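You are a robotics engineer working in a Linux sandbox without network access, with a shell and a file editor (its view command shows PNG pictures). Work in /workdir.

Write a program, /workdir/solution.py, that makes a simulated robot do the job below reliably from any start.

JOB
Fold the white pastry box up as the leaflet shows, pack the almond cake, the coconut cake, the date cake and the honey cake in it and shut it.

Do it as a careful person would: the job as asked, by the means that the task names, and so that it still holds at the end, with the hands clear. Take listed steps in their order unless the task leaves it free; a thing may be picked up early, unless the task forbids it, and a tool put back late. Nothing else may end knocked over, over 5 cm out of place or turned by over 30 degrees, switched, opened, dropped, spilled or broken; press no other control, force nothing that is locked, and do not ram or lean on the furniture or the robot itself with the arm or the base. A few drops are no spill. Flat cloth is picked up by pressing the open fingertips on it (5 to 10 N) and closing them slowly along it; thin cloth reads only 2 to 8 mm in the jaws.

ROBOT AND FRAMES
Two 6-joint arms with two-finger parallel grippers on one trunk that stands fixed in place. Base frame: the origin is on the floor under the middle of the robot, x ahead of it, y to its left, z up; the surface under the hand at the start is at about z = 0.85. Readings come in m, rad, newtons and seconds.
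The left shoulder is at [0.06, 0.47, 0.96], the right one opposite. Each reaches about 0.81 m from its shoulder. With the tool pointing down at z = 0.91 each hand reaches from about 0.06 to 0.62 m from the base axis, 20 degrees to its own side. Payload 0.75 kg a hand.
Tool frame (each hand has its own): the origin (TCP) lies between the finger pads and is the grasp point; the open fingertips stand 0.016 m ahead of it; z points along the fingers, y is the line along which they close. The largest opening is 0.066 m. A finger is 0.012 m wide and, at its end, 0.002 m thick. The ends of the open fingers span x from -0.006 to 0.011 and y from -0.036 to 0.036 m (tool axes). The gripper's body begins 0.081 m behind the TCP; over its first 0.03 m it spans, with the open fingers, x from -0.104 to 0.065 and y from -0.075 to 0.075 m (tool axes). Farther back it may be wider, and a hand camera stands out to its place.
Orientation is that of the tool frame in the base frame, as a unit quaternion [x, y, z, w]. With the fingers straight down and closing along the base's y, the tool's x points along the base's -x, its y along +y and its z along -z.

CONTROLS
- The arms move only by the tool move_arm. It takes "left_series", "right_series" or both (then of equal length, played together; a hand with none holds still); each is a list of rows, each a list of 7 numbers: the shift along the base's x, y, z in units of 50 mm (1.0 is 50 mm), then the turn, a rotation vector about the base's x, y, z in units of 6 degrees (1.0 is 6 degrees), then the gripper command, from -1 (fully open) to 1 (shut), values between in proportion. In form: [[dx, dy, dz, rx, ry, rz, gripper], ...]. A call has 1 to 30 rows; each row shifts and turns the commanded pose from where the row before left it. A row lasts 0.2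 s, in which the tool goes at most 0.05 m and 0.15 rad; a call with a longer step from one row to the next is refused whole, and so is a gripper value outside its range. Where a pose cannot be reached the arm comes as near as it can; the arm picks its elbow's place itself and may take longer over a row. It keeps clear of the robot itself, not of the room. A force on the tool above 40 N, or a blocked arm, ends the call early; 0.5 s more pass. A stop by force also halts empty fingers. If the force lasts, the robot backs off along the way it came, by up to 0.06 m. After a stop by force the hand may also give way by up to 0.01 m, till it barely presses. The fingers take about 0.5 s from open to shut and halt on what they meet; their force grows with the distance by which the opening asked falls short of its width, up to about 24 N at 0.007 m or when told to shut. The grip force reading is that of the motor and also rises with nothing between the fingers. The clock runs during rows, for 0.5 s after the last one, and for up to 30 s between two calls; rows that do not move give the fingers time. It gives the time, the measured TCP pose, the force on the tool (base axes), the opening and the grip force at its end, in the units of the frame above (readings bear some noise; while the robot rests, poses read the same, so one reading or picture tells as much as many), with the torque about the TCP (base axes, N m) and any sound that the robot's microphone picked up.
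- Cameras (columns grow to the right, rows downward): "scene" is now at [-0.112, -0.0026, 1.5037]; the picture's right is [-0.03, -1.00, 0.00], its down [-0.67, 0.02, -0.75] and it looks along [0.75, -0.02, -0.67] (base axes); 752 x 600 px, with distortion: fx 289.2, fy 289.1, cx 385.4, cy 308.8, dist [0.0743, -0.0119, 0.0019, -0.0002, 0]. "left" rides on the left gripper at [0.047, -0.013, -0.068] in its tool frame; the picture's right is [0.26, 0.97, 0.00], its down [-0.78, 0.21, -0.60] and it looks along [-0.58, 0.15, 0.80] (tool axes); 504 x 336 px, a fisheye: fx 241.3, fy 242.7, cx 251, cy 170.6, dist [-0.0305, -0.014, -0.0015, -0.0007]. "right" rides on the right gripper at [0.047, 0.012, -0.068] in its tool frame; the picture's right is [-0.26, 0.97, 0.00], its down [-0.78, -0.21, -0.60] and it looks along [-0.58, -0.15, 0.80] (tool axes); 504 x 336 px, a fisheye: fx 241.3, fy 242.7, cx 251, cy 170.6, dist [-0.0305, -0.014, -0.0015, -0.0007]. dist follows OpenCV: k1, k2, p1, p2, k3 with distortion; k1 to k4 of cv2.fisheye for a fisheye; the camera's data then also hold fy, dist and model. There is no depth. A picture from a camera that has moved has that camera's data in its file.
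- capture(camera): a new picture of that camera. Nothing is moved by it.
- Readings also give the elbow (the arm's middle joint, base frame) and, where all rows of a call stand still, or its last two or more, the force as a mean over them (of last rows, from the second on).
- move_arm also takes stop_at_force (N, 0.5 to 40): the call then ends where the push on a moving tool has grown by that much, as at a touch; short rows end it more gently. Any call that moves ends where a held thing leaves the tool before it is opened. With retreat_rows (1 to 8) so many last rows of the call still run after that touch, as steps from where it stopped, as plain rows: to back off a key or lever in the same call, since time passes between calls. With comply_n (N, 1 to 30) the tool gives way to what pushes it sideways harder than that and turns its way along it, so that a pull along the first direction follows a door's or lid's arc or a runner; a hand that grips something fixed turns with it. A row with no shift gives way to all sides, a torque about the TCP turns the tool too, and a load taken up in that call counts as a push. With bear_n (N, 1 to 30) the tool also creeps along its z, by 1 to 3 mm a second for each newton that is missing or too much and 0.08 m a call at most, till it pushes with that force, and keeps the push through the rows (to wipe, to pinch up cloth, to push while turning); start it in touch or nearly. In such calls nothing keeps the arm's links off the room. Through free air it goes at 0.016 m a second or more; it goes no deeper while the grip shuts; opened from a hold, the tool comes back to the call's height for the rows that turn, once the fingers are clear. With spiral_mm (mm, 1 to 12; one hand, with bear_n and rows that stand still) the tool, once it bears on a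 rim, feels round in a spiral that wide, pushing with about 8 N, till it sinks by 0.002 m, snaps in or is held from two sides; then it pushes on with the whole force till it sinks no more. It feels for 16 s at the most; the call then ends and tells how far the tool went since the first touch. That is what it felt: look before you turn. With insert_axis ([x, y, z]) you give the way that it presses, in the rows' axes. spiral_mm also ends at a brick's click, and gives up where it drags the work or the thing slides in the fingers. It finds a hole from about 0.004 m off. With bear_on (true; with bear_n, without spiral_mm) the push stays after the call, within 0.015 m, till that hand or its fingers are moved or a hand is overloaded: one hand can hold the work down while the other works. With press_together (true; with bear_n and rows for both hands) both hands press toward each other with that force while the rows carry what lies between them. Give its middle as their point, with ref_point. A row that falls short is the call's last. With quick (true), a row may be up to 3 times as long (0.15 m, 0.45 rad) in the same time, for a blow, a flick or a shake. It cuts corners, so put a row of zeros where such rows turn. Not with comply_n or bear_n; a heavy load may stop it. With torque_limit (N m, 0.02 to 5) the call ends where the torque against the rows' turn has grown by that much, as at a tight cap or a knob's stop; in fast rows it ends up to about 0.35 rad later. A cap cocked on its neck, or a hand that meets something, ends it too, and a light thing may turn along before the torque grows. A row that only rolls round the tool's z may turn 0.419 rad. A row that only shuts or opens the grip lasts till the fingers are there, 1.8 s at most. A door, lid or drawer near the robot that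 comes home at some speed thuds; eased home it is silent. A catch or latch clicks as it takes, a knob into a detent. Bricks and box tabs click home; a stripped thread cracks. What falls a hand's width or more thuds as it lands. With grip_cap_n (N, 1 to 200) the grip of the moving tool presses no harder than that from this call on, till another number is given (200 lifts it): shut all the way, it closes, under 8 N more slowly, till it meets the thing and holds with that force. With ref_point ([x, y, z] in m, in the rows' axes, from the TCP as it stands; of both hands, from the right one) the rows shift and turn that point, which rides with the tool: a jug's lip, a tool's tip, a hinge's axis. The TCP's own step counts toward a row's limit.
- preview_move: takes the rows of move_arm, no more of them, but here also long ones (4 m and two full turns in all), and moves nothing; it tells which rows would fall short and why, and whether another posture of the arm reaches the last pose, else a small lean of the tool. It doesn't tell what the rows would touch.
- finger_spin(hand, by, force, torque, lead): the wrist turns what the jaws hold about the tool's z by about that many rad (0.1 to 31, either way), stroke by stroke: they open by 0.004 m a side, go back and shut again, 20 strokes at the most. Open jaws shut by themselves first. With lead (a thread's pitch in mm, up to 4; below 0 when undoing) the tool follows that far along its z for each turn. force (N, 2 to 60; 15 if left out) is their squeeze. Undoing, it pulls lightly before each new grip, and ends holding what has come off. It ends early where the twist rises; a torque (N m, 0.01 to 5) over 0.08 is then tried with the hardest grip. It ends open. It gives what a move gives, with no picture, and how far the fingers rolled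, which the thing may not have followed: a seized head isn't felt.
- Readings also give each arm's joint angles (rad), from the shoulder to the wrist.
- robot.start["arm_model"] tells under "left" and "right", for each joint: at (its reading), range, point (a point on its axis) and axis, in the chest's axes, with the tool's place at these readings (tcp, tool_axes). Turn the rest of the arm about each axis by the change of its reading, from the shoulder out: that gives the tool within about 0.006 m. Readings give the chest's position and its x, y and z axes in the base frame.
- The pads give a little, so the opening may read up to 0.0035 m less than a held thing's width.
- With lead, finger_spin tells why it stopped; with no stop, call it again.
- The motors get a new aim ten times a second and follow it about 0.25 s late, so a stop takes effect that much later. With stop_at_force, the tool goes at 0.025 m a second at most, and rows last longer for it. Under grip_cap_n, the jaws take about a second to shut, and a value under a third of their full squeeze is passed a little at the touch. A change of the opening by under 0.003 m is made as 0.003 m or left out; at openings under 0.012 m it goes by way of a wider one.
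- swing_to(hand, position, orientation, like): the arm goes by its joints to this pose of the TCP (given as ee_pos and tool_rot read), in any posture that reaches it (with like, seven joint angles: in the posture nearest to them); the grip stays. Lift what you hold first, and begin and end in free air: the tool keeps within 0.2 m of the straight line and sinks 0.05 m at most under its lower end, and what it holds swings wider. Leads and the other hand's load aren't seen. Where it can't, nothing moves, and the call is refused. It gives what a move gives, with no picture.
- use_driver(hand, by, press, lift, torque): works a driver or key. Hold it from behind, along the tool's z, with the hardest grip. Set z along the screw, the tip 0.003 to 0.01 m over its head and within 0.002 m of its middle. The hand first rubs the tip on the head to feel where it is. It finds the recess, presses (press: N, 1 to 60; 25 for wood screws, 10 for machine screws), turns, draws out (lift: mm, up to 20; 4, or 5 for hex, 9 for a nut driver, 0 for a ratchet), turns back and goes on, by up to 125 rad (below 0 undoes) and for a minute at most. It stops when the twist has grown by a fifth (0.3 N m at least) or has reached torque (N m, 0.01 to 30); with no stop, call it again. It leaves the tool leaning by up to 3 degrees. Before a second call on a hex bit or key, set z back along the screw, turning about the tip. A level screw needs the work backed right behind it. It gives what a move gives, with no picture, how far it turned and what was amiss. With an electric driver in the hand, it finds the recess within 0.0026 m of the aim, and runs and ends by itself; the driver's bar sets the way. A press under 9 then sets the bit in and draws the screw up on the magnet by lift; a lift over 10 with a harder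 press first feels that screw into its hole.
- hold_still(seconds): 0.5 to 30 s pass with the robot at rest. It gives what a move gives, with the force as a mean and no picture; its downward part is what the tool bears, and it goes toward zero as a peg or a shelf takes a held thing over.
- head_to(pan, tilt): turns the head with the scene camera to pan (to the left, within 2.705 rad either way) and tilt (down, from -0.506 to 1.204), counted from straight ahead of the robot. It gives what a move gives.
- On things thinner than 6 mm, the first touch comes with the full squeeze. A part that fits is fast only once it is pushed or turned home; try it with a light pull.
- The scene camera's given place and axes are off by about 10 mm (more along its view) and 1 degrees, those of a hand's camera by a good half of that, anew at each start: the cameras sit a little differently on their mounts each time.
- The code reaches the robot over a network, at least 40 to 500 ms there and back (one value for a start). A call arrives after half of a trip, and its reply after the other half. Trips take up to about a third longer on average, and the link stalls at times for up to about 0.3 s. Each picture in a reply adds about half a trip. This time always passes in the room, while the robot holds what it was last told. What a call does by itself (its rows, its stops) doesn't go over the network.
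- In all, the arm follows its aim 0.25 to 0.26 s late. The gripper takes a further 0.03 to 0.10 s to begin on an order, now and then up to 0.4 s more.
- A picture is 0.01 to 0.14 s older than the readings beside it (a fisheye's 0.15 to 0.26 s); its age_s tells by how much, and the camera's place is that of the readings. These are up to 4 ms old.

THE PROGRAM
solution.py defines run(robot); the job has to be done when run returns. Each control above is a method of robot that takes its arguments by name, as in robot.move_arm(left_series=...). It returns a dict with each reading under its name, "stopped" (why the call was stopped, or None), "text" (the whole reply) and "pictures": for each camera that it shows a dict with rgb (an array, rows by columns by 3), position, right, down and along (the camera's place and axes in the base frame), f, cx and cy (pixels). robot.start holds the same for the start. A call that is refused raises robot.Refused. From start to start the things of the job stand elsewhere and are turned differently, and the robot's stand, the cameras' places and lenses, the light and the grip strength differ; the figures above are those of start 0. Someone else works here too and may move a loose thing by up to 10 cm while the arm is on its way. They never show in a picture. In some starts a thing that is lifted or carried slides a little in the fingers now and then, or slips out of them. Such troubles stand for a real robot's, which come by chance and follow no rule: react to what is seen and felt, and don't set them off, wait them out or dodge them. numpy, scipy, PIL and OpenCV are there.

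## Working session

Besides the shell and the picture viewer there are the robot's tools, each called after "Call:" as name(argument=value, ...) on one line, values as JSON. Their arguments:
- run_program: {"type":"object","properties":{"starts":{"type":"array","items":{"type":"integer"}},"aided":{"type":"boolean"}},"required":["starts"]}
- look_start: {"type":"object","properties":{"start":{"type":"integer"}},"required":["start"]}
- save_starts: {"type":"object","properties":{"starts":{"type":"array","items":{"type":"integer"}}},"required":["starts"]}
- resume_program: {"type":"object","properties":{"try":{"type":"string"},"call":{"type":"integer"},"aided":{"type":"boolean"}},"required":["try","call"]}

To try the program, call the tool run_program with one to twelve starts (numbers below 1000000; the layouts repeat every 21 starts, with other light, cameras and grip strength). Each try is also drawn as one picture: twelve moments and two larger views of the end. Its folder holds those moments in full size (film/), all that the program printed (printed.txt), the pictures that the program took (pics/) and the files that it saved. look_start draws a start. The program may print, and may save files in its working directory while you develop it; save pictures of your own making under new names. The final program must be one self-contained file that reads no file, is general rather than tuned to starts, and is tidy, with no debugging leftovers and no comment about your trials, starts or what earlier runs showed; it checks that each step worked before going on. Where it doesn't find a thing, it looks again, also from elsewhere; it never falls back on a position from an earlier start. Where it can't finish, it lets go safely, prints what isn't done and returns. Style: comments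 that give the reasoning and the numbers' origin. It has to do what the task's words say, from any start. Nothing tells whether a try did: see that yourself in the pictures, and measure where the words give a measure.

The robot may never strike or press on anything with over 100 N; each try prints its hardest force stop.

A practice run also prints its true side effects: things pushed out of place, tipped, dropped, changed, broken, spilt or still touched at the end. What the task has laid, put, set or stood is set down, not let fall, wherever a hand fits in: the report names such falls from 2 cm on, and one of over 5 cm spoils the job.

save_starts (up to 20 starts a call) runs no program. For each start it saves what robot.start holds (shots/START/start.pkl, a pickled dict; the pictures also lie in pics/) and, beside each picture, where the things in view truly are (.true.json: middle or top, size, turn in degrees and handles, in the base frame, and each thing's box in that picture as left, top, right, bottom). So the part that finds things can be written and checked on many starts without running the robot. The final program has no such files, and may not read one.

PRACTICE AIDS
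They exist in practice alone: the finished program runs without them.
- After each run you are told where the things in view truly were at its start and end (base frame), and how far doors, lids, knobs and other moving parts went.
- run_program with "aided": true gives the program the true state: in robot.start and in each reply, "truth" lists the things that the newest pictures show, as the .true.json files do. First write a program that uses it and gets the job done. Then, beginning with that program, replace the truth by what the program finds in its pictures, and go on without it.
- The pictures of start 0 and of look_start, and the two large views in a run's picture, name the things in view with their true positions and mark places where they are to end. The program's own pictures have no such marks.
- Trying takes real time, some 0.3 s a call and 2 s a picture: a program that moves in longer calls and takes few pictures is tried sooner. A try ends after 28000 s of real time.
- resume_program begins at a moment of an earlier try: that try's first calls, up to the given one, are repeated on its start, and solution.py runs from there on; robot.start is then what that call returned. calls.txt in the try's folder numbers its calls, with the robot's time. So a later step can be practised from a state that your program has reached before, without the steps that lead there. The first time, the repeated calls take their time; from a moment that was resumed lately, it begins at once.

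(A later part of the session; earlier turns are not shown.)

```bash
cd /workdir && ls && ls dev && wc -l dev/*.py && cat dev/p1_geom.py
```

```text
__pycache__
dev
pics
runs
shots
solution.py
start0
v
cam.py
clear.py
dbg.py
dry.sh
errfit.py
fake.py
fr.py
fr2.py
fr3.py
fr4.py
leaf.py
lib.py
mk.sh
o.sh
p1_geom.py
p2_box.py
p3_belief.py
p4_motion.py
pics.py
rect.py
rect2.py
t1.py
t2.py
t3.py
t4.py
t5.py
t6.py
t7.py
t8.py
t9.py
tips.py
x1.py
x10.py
x11.py
x12.py
x13.py
x2.py
x3.py
x4.py
x5.py
x6.py
x7.py
x8.py
x9.py
xh.py
xl.py
    33 dev/cam.py
    23 dev/clear.py
    83 dev/dbg.py
    30 dev/errfit.py
    57 dev/fake.py
    23 dev/fr.py
    28 dev/fr2.py
    50 dev/fr3.py
    26 dev/fr4.py
    11 dev/leaf.py
    21 dev/lib.py
   171 dev/p1_geom.py
   245 dev/p2_box.py
   151 dev/p3_belief.py
   164 dev/p4_motion.py
    17 dev/pics.py
    13 dev/rect.py
    54 dev/rect2.py
    33 dev/t1.py
    14 dev/t2.py
    57 dev/t3.py
    18 dev/t4.py
    10 dev/t5.py
     9 dev/t6.py
    15 dev/t7.py
    16 dev/t8.py
    18 dev/t9.py
    21 dev/tips.py
    77 dev/x1.py
    14 dev/x10.py
    21 dev/x11.py
    44 dev/x12.py
    13 dev/x13.py
    36 dev/x2.py
    93 dev/x3.py
    77 dev/x4.py
    80 dev/x5.py
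    72 dev/x6.py
    27 dev/x7.py
    15 dev/x8.py
   121 dev/x9.py
   219 dev/xh.py
    54 dev/xl.py
  2374 total
import numpy as np
import cv2
from scipy.ndimage import gaussian_filter1d, map_coordinates
from scipy.spatial.transform import Rotation

DEG = np.pi / 180
X, Y, Z = np.eye(3)
HANDS = ("left", "right")
TABLE = 0.85


# ---------------------------------------------------------------- rigid motions

def unit(v):
    v = np.asarray(v, float)
    return v / np.linalg.norm(v, axis=-1, keepdims=True)


def turn(rotvec):
    return cv2.Rodrigues(np.asarray(rotvec, float))[0]


def rotvec(R):
    return Rotation.from_matrix(R).as_rotvec()


def pose(R=np.eye(3), p=(0, 0, 0)):
    T = np.eye(4)
    T[:3, :3], T[:3, 3] = R, p
    return T


def inverse(T):
    return pose(T[:3, :3].T, -T[:3, :3].T @ T[:3, 3])


def apply(T, points):
    return np.asarray(points, float) @ T[:3, :3].T + T[:3, 3]


def about(point, axis, angle):
    R = turn(np.asarray(axis, float) * angle)
    return pose(R, point - R @ point)


def nudge(six):
    return pose(turn(six[3:6]), six[:3])


def blend(A, B, t):
    R = turn(t * rotvec(B[:3, :3] @ A[:3, :3].T)) @ A[:3, :3]
    return pose(R, (1 - t) * A[:3, 3] + t * B[:3, 3])


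def wrap(a):
    return (a + np.pi) % (2 * np.pi) - np.pi


# ---------------------------------------------------------------- the arm's joints

# Measured over free moves, to 1 mm at the tool: each joint's lag from friction, and its sag for
# the level reach of upper arm (per m), forearm (per m) and hand (per unit of its axis).
FRICTION = np.array([0.33, 0.49, 0.47, 0.16, 0.12, 0.29]) * DEG
SAG = np.array([[0, 0, 0], [2.7, 2.1, 0.26], [0, 1.8, 0], [0, 0, 0.53], [0, 0, 0.42], [0, 0, 0]]) * DEG
STIFFNESS = np.array([80, 400, 350, 80, 80, 15.0])    # N m per rad, roughly


class Chain:
    """The six joints of one arm, from robot.start["arm_model"] (its third entry is a dummy)."""

    def __init__(self, model, chest):
        real = [0, 1, 3, 4, 5, 6]
        self.at = np.array(model["at"])[real]
        self.range = np.array(model["range"])[real]
        self.point = np.array(model["point"])[real] + chest
        self.axis = unit(np.array(model["axis"])[real])
        axes = Rotation.from_matrix(np.array(model["tool_axes"]).T).as_matrix()
        self.tool = pose(axes, np.array(model["tcp"]) + chest)
        self.zero = self.links(np.zeros(6))

    def links(self, q):
        """The tool's pose, and a point on each joint's axis and that axis."""
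        T, points, axes = np.eye(4), [], []
        for point, axis, angle in zip(self.point, self.axis, q - self.at):
            points.append(apply(T, point))
            axes.append(T[:3, :3] @ axis)
            T = T @ about(point, axis, angle)
        return T @ self.tool, np.array(points), np.array(axes)

    def forward(self, q):
        """The tool's pose, and its shift and turn for each joint's radian."""
        T, points, axes = self.links(q)
        return T, np.vstack([np.cross(axes, T[:3, 3] - points).T, axes.T])

    def sag(self, q):
        """By how much each joint hangs behind its command under the arm's weight."""
        T, points, axes = self.links(q)
        levers = np.array([points[2] - points[1], points[4] - points[2], T[:3, 2]])
        return (SAG * np.cross(axes[:, None], levers)[..., 2]).sum(1)

    def solve(self, T, q):
        """Joint angles near q for the pose T, and the distance that is left (m)."""
        for _ in range(40):
            now, J = self.forward(q)
            miss = np.r_[T[:3, 3] - now[:3, 3], 0.2 * rotvec(T[:3, :3] @ now[:3, :3].T)]
            if np.linalg.norm(miss) < 2e-5:
                break
            J[3:] *= 0.2
            step = np.linalg.solve(J.T @ J + 1e-5 * np.eye(6), J.T @ miss)
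            q = np.clip(q + step * min(1, 0.4 / np.abs(step).max()), *self.range.T)
        return q, np.linalg.norm(miss)

    def postures(self, T):
        """The joint angles for a pose with the wrist bent down and up; none beyond the arm's reach."""
        rest, points, axes = self.zero
        side, shoulder = axes[0, 2], points[1]
        R = T[:3, :3] @ rest[:3, :3].T
        x, y, z = T[:3, 3] - R @ (rest[:3, 3] - points[4]) - shoulder
        upper, fore = points[2] - shoulder, points[4] - points[2]
        a, b, c = np.linalg.norm(upper), np.linalg.norm(fore), np.linalg.norm([x, y, z])
        if not 0.1 < c < a + b:
            return []
        rise = np.arctan2(np.hypot(x, y), z)
        lean = rise - np.arccos((a * a + c * c - b * b) / (2 * a * c)) - np.arctan2(upper[0], upper[2])
        pitch = rise + np.arccos((b * b + c * c - a * a) / (2 * b * c)) - np.arctan2(fore[0], fore[2])
        heading = np.arctan2(y, x)
        W = turn(-pitch * Y) @ turn(-heading * Z) @ R
        return [np.array([side * heading, lean, pitch - lean, side * np.arctan2(s * W[1, 2], s * W[0, 2]),
                          s * np.arccos(np.clip(W[2, 2], -1, 1)), side * np.arctan2(s * W[2, 1], -s * W[2, 0])])
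                for s in (1, -1)]


# ---------------------------------------------------------------- cameras

def given_pose(pic):
    R = Rotation.from_matrix(np.array([pic["right"], pic["down"], pic["along"]]).T).as_matrix()
    return pose(R, pic["position"])


def project(pic, camera, points):
    """Pixels of base-frame points, for a camera that stands at the pose `camera`."""
    x, y, z = apply(inverse(camera), np.atleast_2d(points)).T
    k = pic["dist"]
    if pic["model"] == "fisheye":
        r = np.hypot(x, y) + 1e-12
        a = np.minimum(np.arctan2(r, z), 1.6)
        scale = a * (1 + k[0] * a**2 + k[1] * a**4 + k[2] * a**6 + k[3] * a**8) / r
        x, y = x * scale, y * scale
    else:
        x, y = x / np.maximum(z, 1e-3), y / np.maximum(z, 1e-3)
        r2 = x * x + y * y
        capped = np.minimum(r2, 4.0)
        scale = 1 + k[0] * capped + k[1] * capped**2 + k[4] * capped**3
        x, y = (x * scale + 2 * k[2] * x * y + k[3] * (r2 + 2 * x * x),
                y * scale + k[2] * (r2 + 2 * y * y) + 2 * k[3] * x * y)
    return np.c_[pic["f"] * x + pic["cx"], pic["fy"] * y + pic["cy"]]


def rays(pic, camera, pixels):
    K = np.array([[pic["f"], 0, pic["cx"]], [0, pic["fy"], pic["cy"]], [0, 0, 1.0]])
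    undo = cv2.fisheye.undistortPoints if pic["model"] == "fisheye" else cv2.undistortPoints
    flat = undo(np.asarray(pixels, float).reshape(-1, 1, 2), K, np.array(pic["dist"], float))[:, 0]
    return unit(np.c_[flat, np.ones(len(flat))] @ camera[:3, :3].T)


def plan_view(pic, camera, frame, us, vs, image=None):
    """The picture as it lies on the x-y plane of `frame`: columns at us, rows at vs."""
    u, v = np.meshgrid(us, vs)
    px = project(pic, camera, apply(frame, np.c_[u.ravel(), v.ravel(), np.zeros(u.size)]))
    px = px.astype(np.float32).reshape(u.shape + (2,))
    return cv2.remap(pic["rgb"] if image is None else image, px[..., 0], px[..., 1], cv2.INTER_LINEAR)
```

```bash
cd /workdir && cat dev/p2_box.py dev/p3_belief.py
```

```text
# ---------------------------------------------------------------- the box
# Box frame: origin on the table under the middle of the floor panel, u to the right,
# v toward the lid, w up. All sizes were measured on the flat blank.

CARD = 0.0028                      # thickness; the creases lie in the middle of it
HALF_U, HALF_V = 0.0865, 0.0765    # floor panel, middle to crease
WALL = 0.0455                      # crease to rim
EAR_V = 0.0731                     # the ears' creases
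LID_U, LID_V, TUCK_V = 0.0826, 0.1222, 0.265
ROLL_V = (-0.1214, -0.1283)        # the two creases of the front wall's top


def mirrored(half):
    return half + [(-u, v) for u, v in half[::-1]]


def build_panels():
    """name: (parent, a point on the crease, the axis that folds it up, convex outline)."""
    rim = HALF_U + WALL
    panels = {
        "floor": (None, (0, 0), X, mirrored([(HALF_U, -HALF_V), (HALF_U, HALF_V)])),
        "front": ("floor", (0, -HALF_V), -X, mirrored([(HALF_U, ROLL_V[0]), (HALF_U, -HALF_V)])),
        "top": ("front", (0, ROLL_V[0]), -X, mirrored([(0.0835, ROLL_V[1]), (0.0835, ROLL_V[0])])),
        "inner": ("top", (0, ROLL_V[1]), -X, mirrored([(0.0815, -0.172), (0.0835, ROLL_V[1])])),
        "back": ("floor", (0, HALF_V), X, mirrored([(HALF_U, HALF_V), (HALF_U, LID_V)])),
        "lid": ("back", (0, LID_V), X, mirrored([(LID_U, LID_V), (LID_U, TUCK_V)])),
        "tuck": ("lid", (0, TUCK_V), X, mirrored([(0.0765, TUCK_V), (0.0655, 0.302)])),
    }
    halves = {
        "side": ("floor", (HALF_U, 0), -Y,
                 [(HALF_U, -EAR_V), (rim, -EAR_V), (rim, EAR_V), (HALF_U, EAR_V)]),
        "front ear": ("side", (0.11, -EAR_V), -X,
                      [(0.0895, -0.1324), (0.12, -0.1324), (0.1304, -0.112), (0.1304, -EAR_V),
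                       (0.0895, -EAR_V)]),
        "back ear": ("side", (0.11, EAR_V), X,
                     [(0.0895, EAR_V), (0.1304, EAR_V), (0.1304, 0.105), (0.12, 0.1256),
                      (0.0895, 0.1256)]),
        "wing": ("lid", (LID_U, 0.19), -Y,
                 [(LID_U, 0.128), (0.093, 0.132), (0.103, 0.141), (0.112, 0.154), (0.12, 0.17),
                  (0.12, 0.244), (LID_U, 0.2575)]),
    }
    for which, s in (("left", -1), ("right", 1)):
        for name, (parent, (u, v), axis, outline) in halves.items():
            parent = f"{which} side" if parent == "side" else parent
            panels[f"{which} {name}"] = (parent, (s * u, v), axis * (1, s, 1),
                                         [(s * a, b) for a, b in outline[::s]])
    return panels


PANELS = build_panels()
NAMES = list(PANELS)
FLAPS = NAMES[1:]
OUTLINES = [np.array(PANELS[name][3]) for name in NAMES]
CUT, CREASE = 0, 1


def panel_poses(angles):
    """For each panel, the map from its place in the flat blank (w = 0 mid-card) to the box frame."""
    poses = {"floor": pose(p=(0, 0, CARD / 2))}
    for name, angle in zip(FLAPS, angles):
        parent, point, axis, _ = PANELS[name]
        poses[name] = poses[parent] @ about(np.r_[point, 0.0], axis, angle)
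    return poses


def depth_inside(outline, points):
    """How far flat points lie inside a counter-clockwise convex outline."""
    along = unit(np.roll(outline, -1, 0) - outline)
    inward = np.c_[-along[:, 1], along[:, 0]]
    return (points @ inward.T - (outline * inward).sum(1)).min(-1)


def build_marks(step=0.005):
    """Points on the cut edges and creases: panel, kind, place, and the way out of the panel."""
    marks = []
    for k, name in enumerate(NAMES):
        lines = list(zip(OUTLINES[k], np.roll(OUTLINES[k], -1, 0)))
        if name == "floor":    # the two slots for the tabs, drawn clockwise as they are holes
            for u0, u1 in ((0.029, 0.066), (-0.066, -0.029)):
                slot = np.array([(u0, -0.0725), (u0, -0.068), (u1, -0.068), (u1, -0.0725)])
                lines += zip(slot, np.roll(slot, -1, 0))
        for a, b in lines:
            n = max(1, int(np.linalg.norm(b - a) / step))
            out = unit([b[1] - a[1], a[0] - b[0]])
            for point in a + np.outer((np.arange(n) + 0.5) / n, b - a):
                if name == "inner" and out[1] < -0.9 and 0.031 < abs(point[0]) < 0.064:
                    point = point + 0.003 * out    # the tabs
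                beyond = [NAMES[j] for j, o in enumerate(OUTLINES)
                          if j != k and depth_inside(o, point + 0.001 * out) > 0]
                if not beyond:
                    marks.append((k, CUT, *point, *out))
                elif beyond[0] == PANELS[name][0]:
                    marks.append((k, CREASE, *point, *out))
    marks = np.array(marks)
    zero = np.zeros(len(marks))
    return marks[:, 0].astype(int), marks[:, 1].astype(int), np.c_[marks[:, 2:4], zero], np.c_[marks[:, 4:6], zero]


MARK_PANEL, MARK_KIND, MARK_PLACE, MARK_OUT = build_marks()


def lineage(name):
    return [] if name == "floor" else [name] + lineage(PANELS[name][0])


CARRIES = np.array([[flap in lineage(name) for flap in FLAPS] for name in NAMES])


def hidden(poses, eye, points, own):
    """Which box-frame points have another panel between them and the eye."""
    covered = np.zeros(len(points), bool)
    for k, name in enumerate(NAMES):
        back = inverse(poses[name])
        e, p = apply(back, eye), apply(back, points)
        crossing = (e[2] * p[:, 2] < 0) & (np.abs(p[:, 2]) > 0.4 * CARD) & (own != k)
        if crossing.any():
            t = e[2] / (e[2] - p[crossing, 2])
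            through = e[:2] + t[:, None] * (p[crossing, :2] - e[:2])
            covered[crossing] |= depth_inside(OUTLINES[k], through) > -0.001
    return covered


class Photo:
    """One picture, with what is needed to look for the box's edges in it."""

    def __init__(self, pic):
        self.pic = pic
        self.grey = pic["rgb"].astype(np.float32).mean(2)
        # The robot is black and a fisheye's corners are too: no card is to be found there.
        dark = cv2.GaussianBlur(self.grey, (0, 0), 1.2) < 0.36 * np.percentile(self.grey, 92)
        dark = cv2.morphologyEx(dark.astype(np.uint8), cv2.MORPH_OPEN, np.ones((5, 5), np.uint8))
        dark[[0, -1]] = dark[:, [0, -1]] = 1
        self.blind = cv2.dilate(dark, np.ones((7, 7), np.uint8)).astype(np.float32)

    def sample(self, image, px):
        px = px.astype(np.float32)
        return cv2.remap(image, px[..., 0], px[..., 1], cv2.INTER_LINEAR, borderMode=cv2.BORDER_REPLICATE)

    def marks(self, camera, angles):
        """The marks in sight of a camera (box frame): indices, pixels, normals, and the pixels'
        motion along the normals for a small move of the box and for each flap's angle."""
        poses = panel_poses(angles)
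        T = np.array([poses[name] for name in NAMES])[MARK_PANEL]
        eye, face = camera[:3, 3], T[:, :3, 2]
        points = np.einsum("nij,nj->ni", T[:, :3, :3], MARK_PLACE) + T[:, :3, 3]
        out = np.einsum("nij,nj->ni", T[:, :3, :3], MARK_OUT)
        facing = (unit(eye - points) * face).sum(1)
        points = points + np.sign(facing)[:, None] * face * CARD / 2
        px = project(self.pic, camera, points)
        keep = (self.sample(self.blind, px[None])[0] < 0.5) & (np.abs(facing) > 0.12)
        keep &= (points - eye) @ camera[:3, 2] > 0.01
        keep[keep] = ~hidden(poses, eye, points[keep], MARK_PANEL[keep])
        index = np.flatnonzero(keep)
        points, px, out, face = points[index], px[index], out[index], face[index]
        slope = np.stack([project(self.pic, camera, points + 1e-4 * e) - px for e in (X, Y, Z)], -1) / 1e-4
        along = unit(np.einsum("nij,nj->ni", slope, np.cross(face, out)))
        normal = np.c_[-along[:, 1], along[:, 0]]
        normal *= np.sign(np.einsum("ni,nij,nj->n", normal, slope, out))[:, None]
        g = np.einsum("ni,nij->nj", normal, slope)
        J = [g, np.cross(points, g)]
        for j, name in enumerate(FLAPS):
            parent, point, axis, _ = PANELS[name]
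            swing = np.cross(poses[parent][:3, :3] @ axis, points - apply(poses[parent], np.r_[point, 0]))
            J.append(((swing * g).sum(1) * CARRIES[MARK_PANEL[index], j])[:, None])
        return index, px, normal, np.hstack(J)

    def candidates(self, index, px, normal, angles, reach):
        """For each mark the four best edges of its kind along its normal: offsets and merits."""
        s = np.arange(-reach - 3, reach + 3.01, 0.5)
        line = px[:, None] + s[:, None] * normal[:, None]
        along = np.c_[normal[:, 1], -normal[:, 0]][:, None]
        profile = np.mean([self.sample(self.grey, line + k * along) for k in (-2, -1, 0, 1, 2)], 0)
        fall = -gaussian_filter1d(profile, 1.8, order=1, mode="nearest") * 5
        furrow = gaussian_filter1d(profile, 3.6, order=2, mode="nearest") * 45
        bent = np.abs(np.r_[0, angles][MARK_PANEL[index]]) > 15 * DEG
        crease = (MARK_KIND[index] == CREASE)[:, None]
        # A cut edge mostly falls from white card to a darker ground; a flat crease is a
        # dark furrow, a bent one a step either way.
        merit = np.where(crease, np.where(bent[:, None], 0.5 * np.abs(fall), furrow),
                         np.maximum(fall, -0.25 * fall))
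        offset, strength = peaks(merit * (self.sample(self.blind, line) < 0.5), s)
        return offset, strength**2 / (strength**2 + 25)

    def fit(self, camera, angles, prior, rng):
        """Match the model to the picture. `prior` is the covariance of (box move, flap angles).
        Gives that change, the information about it, and the share of marks that found an edge."""
        root = np.linalg.cholesky(prior + 1e-12 * np.eye(len(prior)))
        z, spread = np.zeros(len(prior)), 1.0
        for stage in range(5):
            y = root @ z
            index, px, normal, J = self.marks(inverse(nudge(y)) @ camera, angles + y[6:])
            if len(index) < 25:
                return None
            A = J @ root
            sigma = np.percentile(np.linalg.norm(A, axis=1), 85) * spread
            reach = int(np.clip(3 * sigma, 4, 45))
            offset, merit = self.candidates(index, px, normal, angles + y[6:], reach)
            step = np.zeros(len(z))
            if reach > 4:
                step = search(A, offset, merit, z, spread, sigma, reach, rng)
            for width in (2.0, 1.5, 1.0, 1.0):
                miss = offset - (A @ step)[:, None]
                match = merit * np.exp(-0.5 * (miss / width) ** 2)
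                weight = match / (match.sum(1, keepdims=True) + 0.1)
                # Neighbouring marks err together, so each counts as good to 2 px only.
                w = weight.sum(1) / 2.0**2
                step = step + np.linalg.solve(A.T @ (w[:, None] * A) + np.eye(len(z)),
                                              A.T @ (weight * miss).sum(1) / 2.0**2 - z - step)
            z = z + step
            spread *= 0.35
            if stage and reach <= 4:
                break
        return root @ z, J.T @ (w[:, None] * J), index, match.max(1)


def peaks(profiles, s):
    """Places and heights of the four highest peaks in each row, sampled at the offsets s."""
    inner = profiles[:, 1:-1]
    heights = np.where((inner > profiles[:, :-2]) & (inner >= profiles[:, 2:]), np.maximum(inner, 0), 0)
    heights[:, :4] = heights[:, -4:] = 0
    best = np.argsort(-heights, axis=1)[:, :4]
    rows = np.arange(len(profiles))[:, None]
    a, b, c = (profiles[rows, best + k] for k in range(3))
    places = s[best + 1] + 0.25 * (a - c) / np.minimum(a - 2 * b + c, -1e-6)
    return np.where(heights[rows, best] > 0, places, 0), heights[rows, best]


def search(A, offset, merit, z, spread, sigma, reach, rng):
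    """Cross-entropy search for the step that lays most marks on edges, from blurred to sharp."""
    grid = np.arange(-reach - 1, reach + 1.01, 0.5)
    rows = np.arange(len(A)) * len(grid)
    mean, root = np.zeros(len(z)), spread * np.eye(len(z))
    for width in np.geomspace(max(0.45 * min(sigma, 15), 1.5), 1.3, 6):
        table = (merit[..., None] * np.exp(-0.5 * ((grid - offset[..., None]) / width) ** 2)).max(1)
        table[:, [0, -1]] = 0
        steps = mean + rng.standard_normal((700, len(z))) @ root.T
        steps[0] = mean
        cells = np.clip(np.rint((steps @ A.T - grid[0]) * 2), 0, len(grid) - 1).astype(int)
        score = table.ravel()[cells + rows].sum(1) - 0.7 * ((z + steps) ** 2).sum(1)
        elite = steps[np.argsort(-score)[:40]]
        mean = elite.mean(0)
        root = np.linalg.cholesky(np.cov(elite.T) + 0.08 * root @ root.T)
    return mean


# ---------------------------------------------------------------- what is known, and how well

TIP = np.array([0.004, 0.0, 0.016])    # the middle between the fingertips, in tool axes
JAW = 1.035                            # the fingertips' true gap for each metre of the reading


def finger_marks(opening):
    """Points and directions on the three edges that outline each finger for its hand camera."""
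    half = opening / JAW / 2
    edges = [((0.0086, half + 0.0019, 0.016), (0.206, 0.422, -1), np.linspace(0.003, 0.028, 12)),
             ((-0.001, half - 0.0004, 0.016), (-0.355, 0.095, -1), np.linspace(0.003, 0.045, 14)),
             ((0.0086, half - 0.0004, 0.016), (-1, 0, 0), np.linspace(0.0024, 0.0072, 5))]
    marks = [(TIP + JAW * ((np.array(p) + t * np.array(d)) * (1, s, 1) - TIP), unit(d) * (1, s, 1),
              (0.006, s * (half + 0.003), -0.004))
             for s in (1, -1) for p, d, ts in edges for t in ts]
    return map(np.array, zip(*marks))


def fit_mount(photo, mount, opening, rng):
    """Shift the camera on its hand till the black fingers lie where the picture shows them."""
    points, directions, cores = finger_marks(opening)
    pic, shift, sd = photo.pic, np.zeros(3), 0.006
    for reach, spread in ((45, 1), (20, 0.35), (6, 0.1), (3, 0), (3, 0)):
        camera = pose(p=shift) @ mount
        px = project(pic, camera, points)
        along = unit(project(pic, camera, points + 1e-3 * directions) - px)
        normal = np.c_[-along[:, 1], along[:, 0]]
        normal *= np.sign(((px - project(pic, camera, cores)) * normal).sum(1))[:, None]
        A = np.stack([((project(pic, camera, points - 1e-4 * e) - px) * normal).sum(1) for e in (X, Y, Z)], 1) * sd / 1e-4
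        s = np.arange(-reach - 3, reach + 3.01, 0.5)
        profile = photo.sample(photo.grey, px[:, None] + s[:, None] * normal[:, None])
        rise = gaussian_filter1d(profile, 1.8, order=1, mode="nearest") * 5 * (np.roll(profile, 5, 1) < 110)
        offset, strength = peaks(rise, s)
        merit = strength**2 / (strength**2 + 400)
        if spread:
            shift = shift + sd * search(A, offset, merit, shift / sd, spread, 15 * spread, reach, rng)
        else:
            w = merit[:, 0] / (1 + offset[:, 0] ** 2)
            shift = shift + sd * np.linalg.solve(A.T @ (w[:, None] * A) + np.eye(3), A.T @ (w * offset[:, 0]))
    return pose(p=shift) @ mount, w.mean()


class Belief:
    """A Kalman filter over the robot's errors and the box's state, fed with pictures of the box.

    Each arm has fixed errors of its joints' zeros, a smaller part that changes with the
    posture, and a lean of its camera. The head camera has a fixed error of its own."""

    ZERO = {"left": slice(0, 6), "right": slice(6, 12)}
    WANDER = {"left": slice(12, 18), "right": slice(18, 24)}
    LEAN = {"left": slice(24, 30), "right": slice(30, 36), "scene": slice(36, 42)}
    BOX, ANGLES = slice(42, 45), slice(45, 45 + len(FLAPS))
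    WANDER_SD = np.array([0.2, 0.2, 0.25, 0.3, 0.35, 0.3]) * DEG

    def __init__(self, start):
        chest = np.array(start["chest position"])
        self.chain = {h: Chain(start["arm_model"][h], chest) for h in HANDS}
        self.given_mount = {h: inverse(read_pose(start, h)) @ given_pose(start["pictures"][h]) for h in HANDS}
        self.mount = {}
        self.q = {h: self.chain[h].at for h in HANDS}
        self.rng = np.random.default_rng(0)
        self.x = np.zeros(45 + len(FLAPS))
        zero, lean = np.array([1.5, 1.2, 1.5, 2.5, 2.5, 2.5]) * DEG, [0.0008] * 3 + [0.006] * 3
        sd = np.r_[zero, zero, self.WANDER_SD, self.WANDER_SD, lean, lean, 0.007, 0.007, 0.012, [DEG] * 3,
                   0.02, 0.02, 0.08, np.full(len(FLAPS), 0.2 * DEG)]
        self.P = np.diag(sd**2)

    def read(self, h, tool, near):
        """Take in a hand's pose as the motors read it."""
        q = self.chain[h].solve(tool, near)[0]
        # What changes with the posture is forgotten over about 0.6 rad of travel.
        keep = np.ones(len(self.x))
        keep[self.WANDER[h]] = np.exp(-np.linalg.norm((q - self.q[h]) * (1, 1, 1, 0.6, 0.6, 0.3)) / 0.6)
        self.x *= keep
        self.P *= np.outer(keep, keep)
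        self.P[self.WANDER[h], self.WANDER[h]] += np.diag((1 - keep[self.WANDER[h]] ** 2) * self.WANDER_SD**2)
        self.q[h] = q

    def error(self, h, x=None):
        x = self.x if x is None else x
        return x[self.ZERO[h]] + x[self.WANDER[h]]

    def tool(self, h, x=None):
        return self.chain[h].forward(self.q[h] + self.error(h, x))[0]

    def box(self, x=None):
        bx, by, yaw = (self.x if x is None else x)[self.BOX]
        return pose(turn(yaw * Z), (bx, by, TABLE))

    def angles(self):
        return self.x[self.ANGLES].copy()

    def angle(self, flap):
        return self.x[self.ANGLES][FLAPS.index(flap)]

    def camera(self, name, pic, x=None):
        x = self.x if x is None else x
        if name == "scene":
            return given_pose(pic) @ nudge(x[self.LEAN[name]])
        # The fingers fix the camera but for a turn about their tips.
        return self.tool(name, x) @ pose(p=TIP) @ nudge(x[self.LEAN[name]]) @ pose(p=-TIP) @ self.mount[name]

    def assume(self, where, value, sd):
        """Replace some of the state by a new value that owes nothing to the rest."""
        self.x[where] = value
        self.P[where, :] = self.P[:, where] = 0
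        index = np.arange(len(self.x))[where]
        self.P[index, index] = np.square(sd)

    def assume_angle(self, flap, degrees, sd):
        self.assume(self.ANGLES.start + FLAPS.index(flap), degrees * DEG, sd * DEG)

    def doubt_box(self, shift, yaw):
        self.P[self.BOX, self.BOX] += np.diag([shift, shift, yaw * DEG]) ** 2

    def see(self, name, photo, least=0.4):
        """Take in one picture. Gives the share of the marks in sight that met an edge."""
        def relative(x):
            return inverse(self.box(x)) @ self.camera(name, photo.pic, x)

        def change(x):
            D = seen_from @ inverse(relative(x))
            return np.r_[D[:3, 3], rotvec(D[:3, :3]), x[self.ANGLES] - self.x[self.ANGLES]]

        seen_from = relative(self.x)
        H = np.zeros((6 + len(FLAPS), len(self.x)))
        H[6:, self.ANGLES] = np.eye(len(FLAPS))
        parts = [self.LEAN[name], self.BOX] + ([] if name == "scene" else [self.ZERO[name], self.WANDER[name]])
        for i in np.r_[tuple(parts)]:
            H[:, i] = change(self.x + 1e-5 * np.eye(len(self.x))[i]) / 1e-5
        S = H @ self.P @ H.T + np.diag(np.r_[[0.0004] * 3, [0.003] * 3, np.zeros(len(FLAPS))] ** 2)
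        found = photo.fit(seen_from, self.angles(), S, self.rng)
        if found is None:
            return 0.0
        y, information, index, match = found
        if match.mean() >= least:
            K = self.P @ H.T @ np.linalg.inv(S)
            target = y
            for _ in range(3):
                x = self.x + K @ target
                target = y + H @ (x - self.x) - change(x)
            self.x = x
            self.P = self.P - K @ (S - np.linalg.inv(np.linalg.inv(S) + information)) @ K.T
            self.P = (self.P + self.P.T) / 2
        return match.mean()


def read_pose(reply, h):
    return pose(Rotation.from_quat(reply[h + "_tool_rot"]).as_matrix(), reply[h + "_ee_pos"])
```

```bash
cd /workdir && cat dev/p4_motion.py dev/dbg.py
```

```text
# ---------------------------------------------------------------- moving the hands

OPEN = 0.066 * JAW


class Trouble(Exception):
    """A step cannot be done or did not work."""


def hand_at(tip, z, y):
    """The tool pose with the fingertips' middle at `tip`, fingers along z, closing along about y."""
    z = unit(z)
    x = unit(np.cross(y, z))
    R = np.array([x, np.cross(z, x), z]).T
    return pose(R, np.asarray(tip, float) - R @ TIP)


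def difference(A, B):
    """The shift and turn that lead from pose B to pose A."""
    return np.r_[A[:3, 3] - B[:3, 3], rotvec(A[:3, :3] @ B[:3, :3].T)]


class Step:
    """One row: a true pose of the tool, the jaws' opening, and the force to press with there."""

    def __init__(self, T, gap=None, push=(0, 0, 0)):
        self.T, self.gap, self.push = T, gap, np.array(push, float)


class Arm:
    """Turns true poses into rows, with a lead that makes up for sag and friction."""

    bias = np.zeros(3)

    def __init__(self, h, belief):
        self.h, self.belief, self.chain = h, belief, belief.chain[h]
        self.gap, self.way = OPEN, np.zeros(6)
        self.rebase(0.002)
        q = belief.q[h]
        self.sent = self.chain.forward(q + self.chain.sag(q))[0]

    def rebase(self, doubt):
        """After a stop the robot commands about the pose that it measures."""
        self.sent = self.chain.forward(self.belief.q[self.h])[0]
        self.doubt, self.last = doubt, None

    def joints(self, poses):
        """True joint angles along the poses, followed on from the present posture."""
        q, out = self.belief.q[self.h] + self.belief.error(self.h), []
        for T in poses:
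            q, left = self.chain.solve(T, q)
            if left > 0.002:
                raise Trouble(f"the {self.h} hand does not reach {np.round(T[:3, 3], 3)}")
            out.append(q)
        return out

    def line(self, goals, stride, swing):
        """Steps on straight lines through the goals, one for each row."""
        steps, last = [], self.last or Step(self.belief.tool(self.h), self.gap)
        for goal in goals:
            goal = goal if isinstance(goal, Step) else Step(goal)
            goal = Step(goal.T, last.gap if goal.gap is None else goal.gap, goal.push)
            d = difference(goal.T, last.T)
            n = max(1, int(np.ceil(max(np.linalg.norm(d[:3]) / stride, np.linalg.norm(d[3:]) / swing) - 1e-6)))
            steps += [Step(blend(last.T, goal.T, t), goal.gap, last.push + t * (goal.push - last.push))
                      for t in np.arange(1, n + 1) / n]
            last = goal
        return steps

    def rows(self, steps):
        rows, error = [], self.belief.error(self.h)
        reached = self.belief.q[self.h] if self.last is None else self.wanted
        for step, q in zip(steps, self.joints([step.T for step in steps])):
            q = q - error
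            q = q + self.chain.forward(q)[1][:3].T @ step.push / STIFFNESS
            self.way = np.clip(self.way + (q - reached) / (0.1 * DEG), -1, 1)
            reached = q
            goal = pose(p=self.bias) @ self.chain.forward(q + self.chain.sag(q) + FRICTION * self.way)[0]
            d = difference(goal, self.sent)
            n = int(max(np.linalg.norm(d[:3]) / 0.049, np.linalg.norm(d[3:]) / 0.147)) + 1
            rows += [np.r_[d[:3] / 0.05 / n, d[3:] / (6 * DEG) / n, max(-1, 1 - 2 * step.gap / OPEN)].tolist()] * n
            self.sent = goal
        self.last, self.wanted, self.gap = steps[-1], reached, steps[-1].gap
        return rows

    def learn(self):
        """In free air, what the hand misses by beyond its scatter of 1 mm is an error in `sent`."""
        miss = difference(self.chain.forward(self.belief.q[self.h])[0], self.chain.forward(self.wanted)[0])
        variance = self.doubt**2 + 0.0004**2
        gain = variance / (variance + 0.001**2)
        self.sent = pose(turn(gain * miss[3:]) @ self.sent[:3, :3], self.sent[:3, 3] + gain * miss[:3])
        self.doubt = np.sqrt((1 - gain) * variance)
        return miss


class Hands:
    """Moves the hands to true poses (as the belief has them) and takes the pictures."""

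    def __init__(self, robot):
        self.robot = robot
        self.belief = Belief(robot.start)
        self.note(robot.start)
        self.settled = True
        self.arm = {h: Arm(h, self.belief) for h in HANDS}

    def note(self, reply):
        self.reply = reply
        for h in HANDS:
            self.belief.read(h, read_pose(reply, h), np.array(reply[h + "_joint angles"])[[0, 1, 3, 4, 5, 6]])
        return reply

    def tool(self, h):
        return self.belief.tool(h)

    def tip(self, h):
        return apply(self.tool(h), TIP)

    def aim(self, h):
        return self.tool(h) if self.arm[h].last is None else self.arm[h].last.T

    def force(self, h):
        return np.array(self.reply.get(h + "_mean force", self.reply[h + "_ft_force"]))

    def opening(self, h):
        return self.reply[h + "_opening"] * JAW

    def trim(self, h, axes=(1, 1, 0)):
        """Under load the hand strays from its aim: lead the next rows by most of that."""
        self.arm[h].bias = self.arm[h].bias + 0.8 * np.array(axes) * (apply(self.aim(h), TIP) - self.tip(h))

    def photo(self, name):
        if not self.settled:    # a picture is up to 0.26 s old, and the arm follows 0.25 s late
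            self.note(self.robot.hold_still(seconds=0.5))
            self.settled = True
        pic = self.robot.capture(camera=name)["pictures"][name]
        if name in HANDS:    # the hand may have crept since its last reading
            self.belief.read(name, given_pose(pic) @ inverse(self.belief.given_mount[name]), self.belief.q[name])
        return Photo(pic)

    def move(self, goals, stride=0.038, swing=0.12, rest=0, free=True, **options):
        """Go through the goals ({hand: poses or steps}). Gives the reason of a stop, or None."""
        steps = {h: self.arm[h].line(goals[h], stride, swing) for h in goals}
        for h in steps:
            self.arm[h].joints([step.T for step in steps[h]])
        series = {h: self.arm[h].rows(steps[h]) for h in steps}
        n = max(map(len, series.values())) + rest
        for h in series:
            series[h] += [[0.0] * 6 + series[h][-1][6:]] * (n - len(series[h]))
        for i in range(0, n, 30):
            reply = self.note(self.robot.move_arm(**{h + "_series": series[h][i:i + 30] for h in series}, **options))
            if reply["stopped"]:
                break
        self.missed, self.settled = {}, rest >= 2
        for h in HANDS:
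            if reply["stopped"]:
                self.arm[h].rebase(0.01)
            elif free and h in steps and not steps[h][-1].push.any():
                self.missed[h] = self.arm[h].learn()
        return reply["stopped"]

    def go(self, h, *goals, **options):
        return self.move({h: goals}, **options)


import pickle, os
LOG = []
OUT = open('out.txt', 'w')
def things(reply):
    return {t["name"].replace("white pastry box ", ""): t for t in reply.get("truth", [])}
def brief(reply):
    t = things(reply)
    b = t.get("white pastry box")
    s = f"box {round(b['centre'][0] * 1000)},{round(b['centre'][1] * 1000)},{b['yaw']:.0f}" + (f" tilt {b['tilt']} " if b['tilt'] else " ") if b else ""
    return s + " ".join(f"{''.join(w[0] for w in n.split()) if ' ' in n else n}={v['now']:.0f}" for n, v in sorted(t.items()) if "now" in v and abs(v["now"]) > 1.4)
class Spy:
    def __init__(self, robot):
        self.robot, self.start, self.n, self.Refused = robot, robot.start, 0, robot.Refused
    def __getattr__(self, name):
        def call(**kw):
            r = getattr(self.robot, name)(**kw)
            self.n += 1
            LOG.append((self.n, name, kw, {k: v for k, v in r.items()}))
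            return r
        return call
def vec(v, n=1): return ",".join(f"{x:.{n}f}" for x in v)
def say(H, what, h=None):
    s = f"[{H.robot.n} t={H.reply['time']:.0f}] {what}"
    if h:
        B = inverse(H.belief.box())
        s += f" tip {vec(apply(B, H.tip(h)) * 1000)}"
        s += f" off {vec((apply(B, H.tip(h)) - apply(B @ H.aim(h), TIP)) * 1000)}"
        s += f" F {vec(B[:3, :3] @ H.force(h), 0)} op {H.opening(h) * 1000:.1f} gf {H.reply[h + '_finger_force']}"
    extra = [l for l in H.reply["text"].split("\n") if not l.startswith(("left_", "right_", "time", "chest", "head", "left j", "right j", "taken", "stops so far"))]
    print(s, brief(LOG[-1][3] if LOG else H.reply), [e[:70] for e in extra] if any(extra) else "", flush=True, file=OUT)
def flatten(o):
    if type(o).__module__ not in ("builtins", "numpy") and type(o).__name__ in globals() and hasattr(o, "__dict__"):
        return ("OBJ", type(o).__name__, {k: flatten(v) for k, v in o.__dict__.items() if k != "robot"})
    if type(o) is dict: return {k: flatten(v) for k, v in o.items()}
    if type(o) is list: return [flatten(v) for v in o]
    return o
def inflate(o):
    if type(o) is tuple and len(o) == 3 and isinstance(o[0], str) and o[0] == "OBJ":
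        c = globals()[o[1]]; x = c.__new__(c); x.__dict__.update({k: inflate(v) for k, v in o[2].items()}); return x
    if type(o) is dict: return {k: inflate(v) for k, v in o.items()}
    if type(o) is list: return [inflate(v) for v in o]
    return o
def save(H, name, extra=None):
    pickle.dump((H.robot.n, flatten(H), flatten(extra)), open(f"{name}.pkl", "wb"))
    print("checkpoint", name, "call", H.robot.n)
def restore(robot, path):
    n, H, extra = pickle.load(open(path, "rb"))
    H = inflate(H); H.robot = robot; robot.n = n
    for h in HANDS: H.arm[h].belief, H.arm[h].chain = H.belief, H.belief.chain[h]
    if type(robot.robot).__name__ == 'Fake': robot.robot.cmd = {h: H.arm[h].sent for h in HANDS}
    return H, inflate(extra)
def dump():
    pickle.dump([(n, a, k, {x: y for x, y in r.items() if x != "pictures"}) for n, a, k, r in LOG], open("log.pkl", "wb"))
def note(*a): print(*a, file=OUT, flush=True)
def start_number():
    return int(os.environ.get("START") or os.getcwd().split("start")[-1].split("_")[0])
def run(robot):
    robot = Spy(robot)
    pickle.dump({k: v for k, v in robot.start.items() if k != "pictures"}, open("start.pkl", "wb"))
    try: work(robot)
    finally: dump()

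if os.getcwd() == "/tmp":
    import sys; sys.path.insert(0, "/workdir/dev"); import clear
    _move = Hands.move
    def move(self, goals, stride=0.038, swing=0.12, **k):
        tr = {h: [Step(self.aim(h), self.arm[h].gap)] + (self.arm[h].line(goals[h], stride, swing) if h in goals else []) for h in HANDS}
        n = max(map(len, tr.values())); pick = lambda h, i: tr[h][min(i, len(tr[h]) - 1)]
        d, i = min((clear.between(pick("left", i).T, pick("left", i).gap, pick("right", i).T, pick("right", i).gap), i) for i in range(1, n))
        if d[0] < 0.022: print(f"call {self.robot.n + 1} line {sys._getframe(2).f_lineno} {sys._getframe(1).f_code.co_name}/{sys._getframe(2).f_code.co_name}: row {i}/{n - 1} hands {d[0] * 1000:.0f} mm L {d[1]} R {d[2]}")
        return _move(self, goals, stride, swing, **k)
    Hands.move = move

def adopt(robot, path, call, gaps):
    """A saved state, brought up to the resumed moment."""
    H, extra = restore(robot, path); robot.n = call
    H.note(robot.start); LOG.append((call, "start", {}, robot.start))
    for h, g in zip(HANDS, gaps):
        H.arm[h].rebase(0.01); H.arm[h].bias = np.zeros(3); H.arm[h].gap = g
        if type(robot.robot).__name__ == 'Fake': robot.robot.cmd[h] = H.arm[h].sent
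    return H, extra
```

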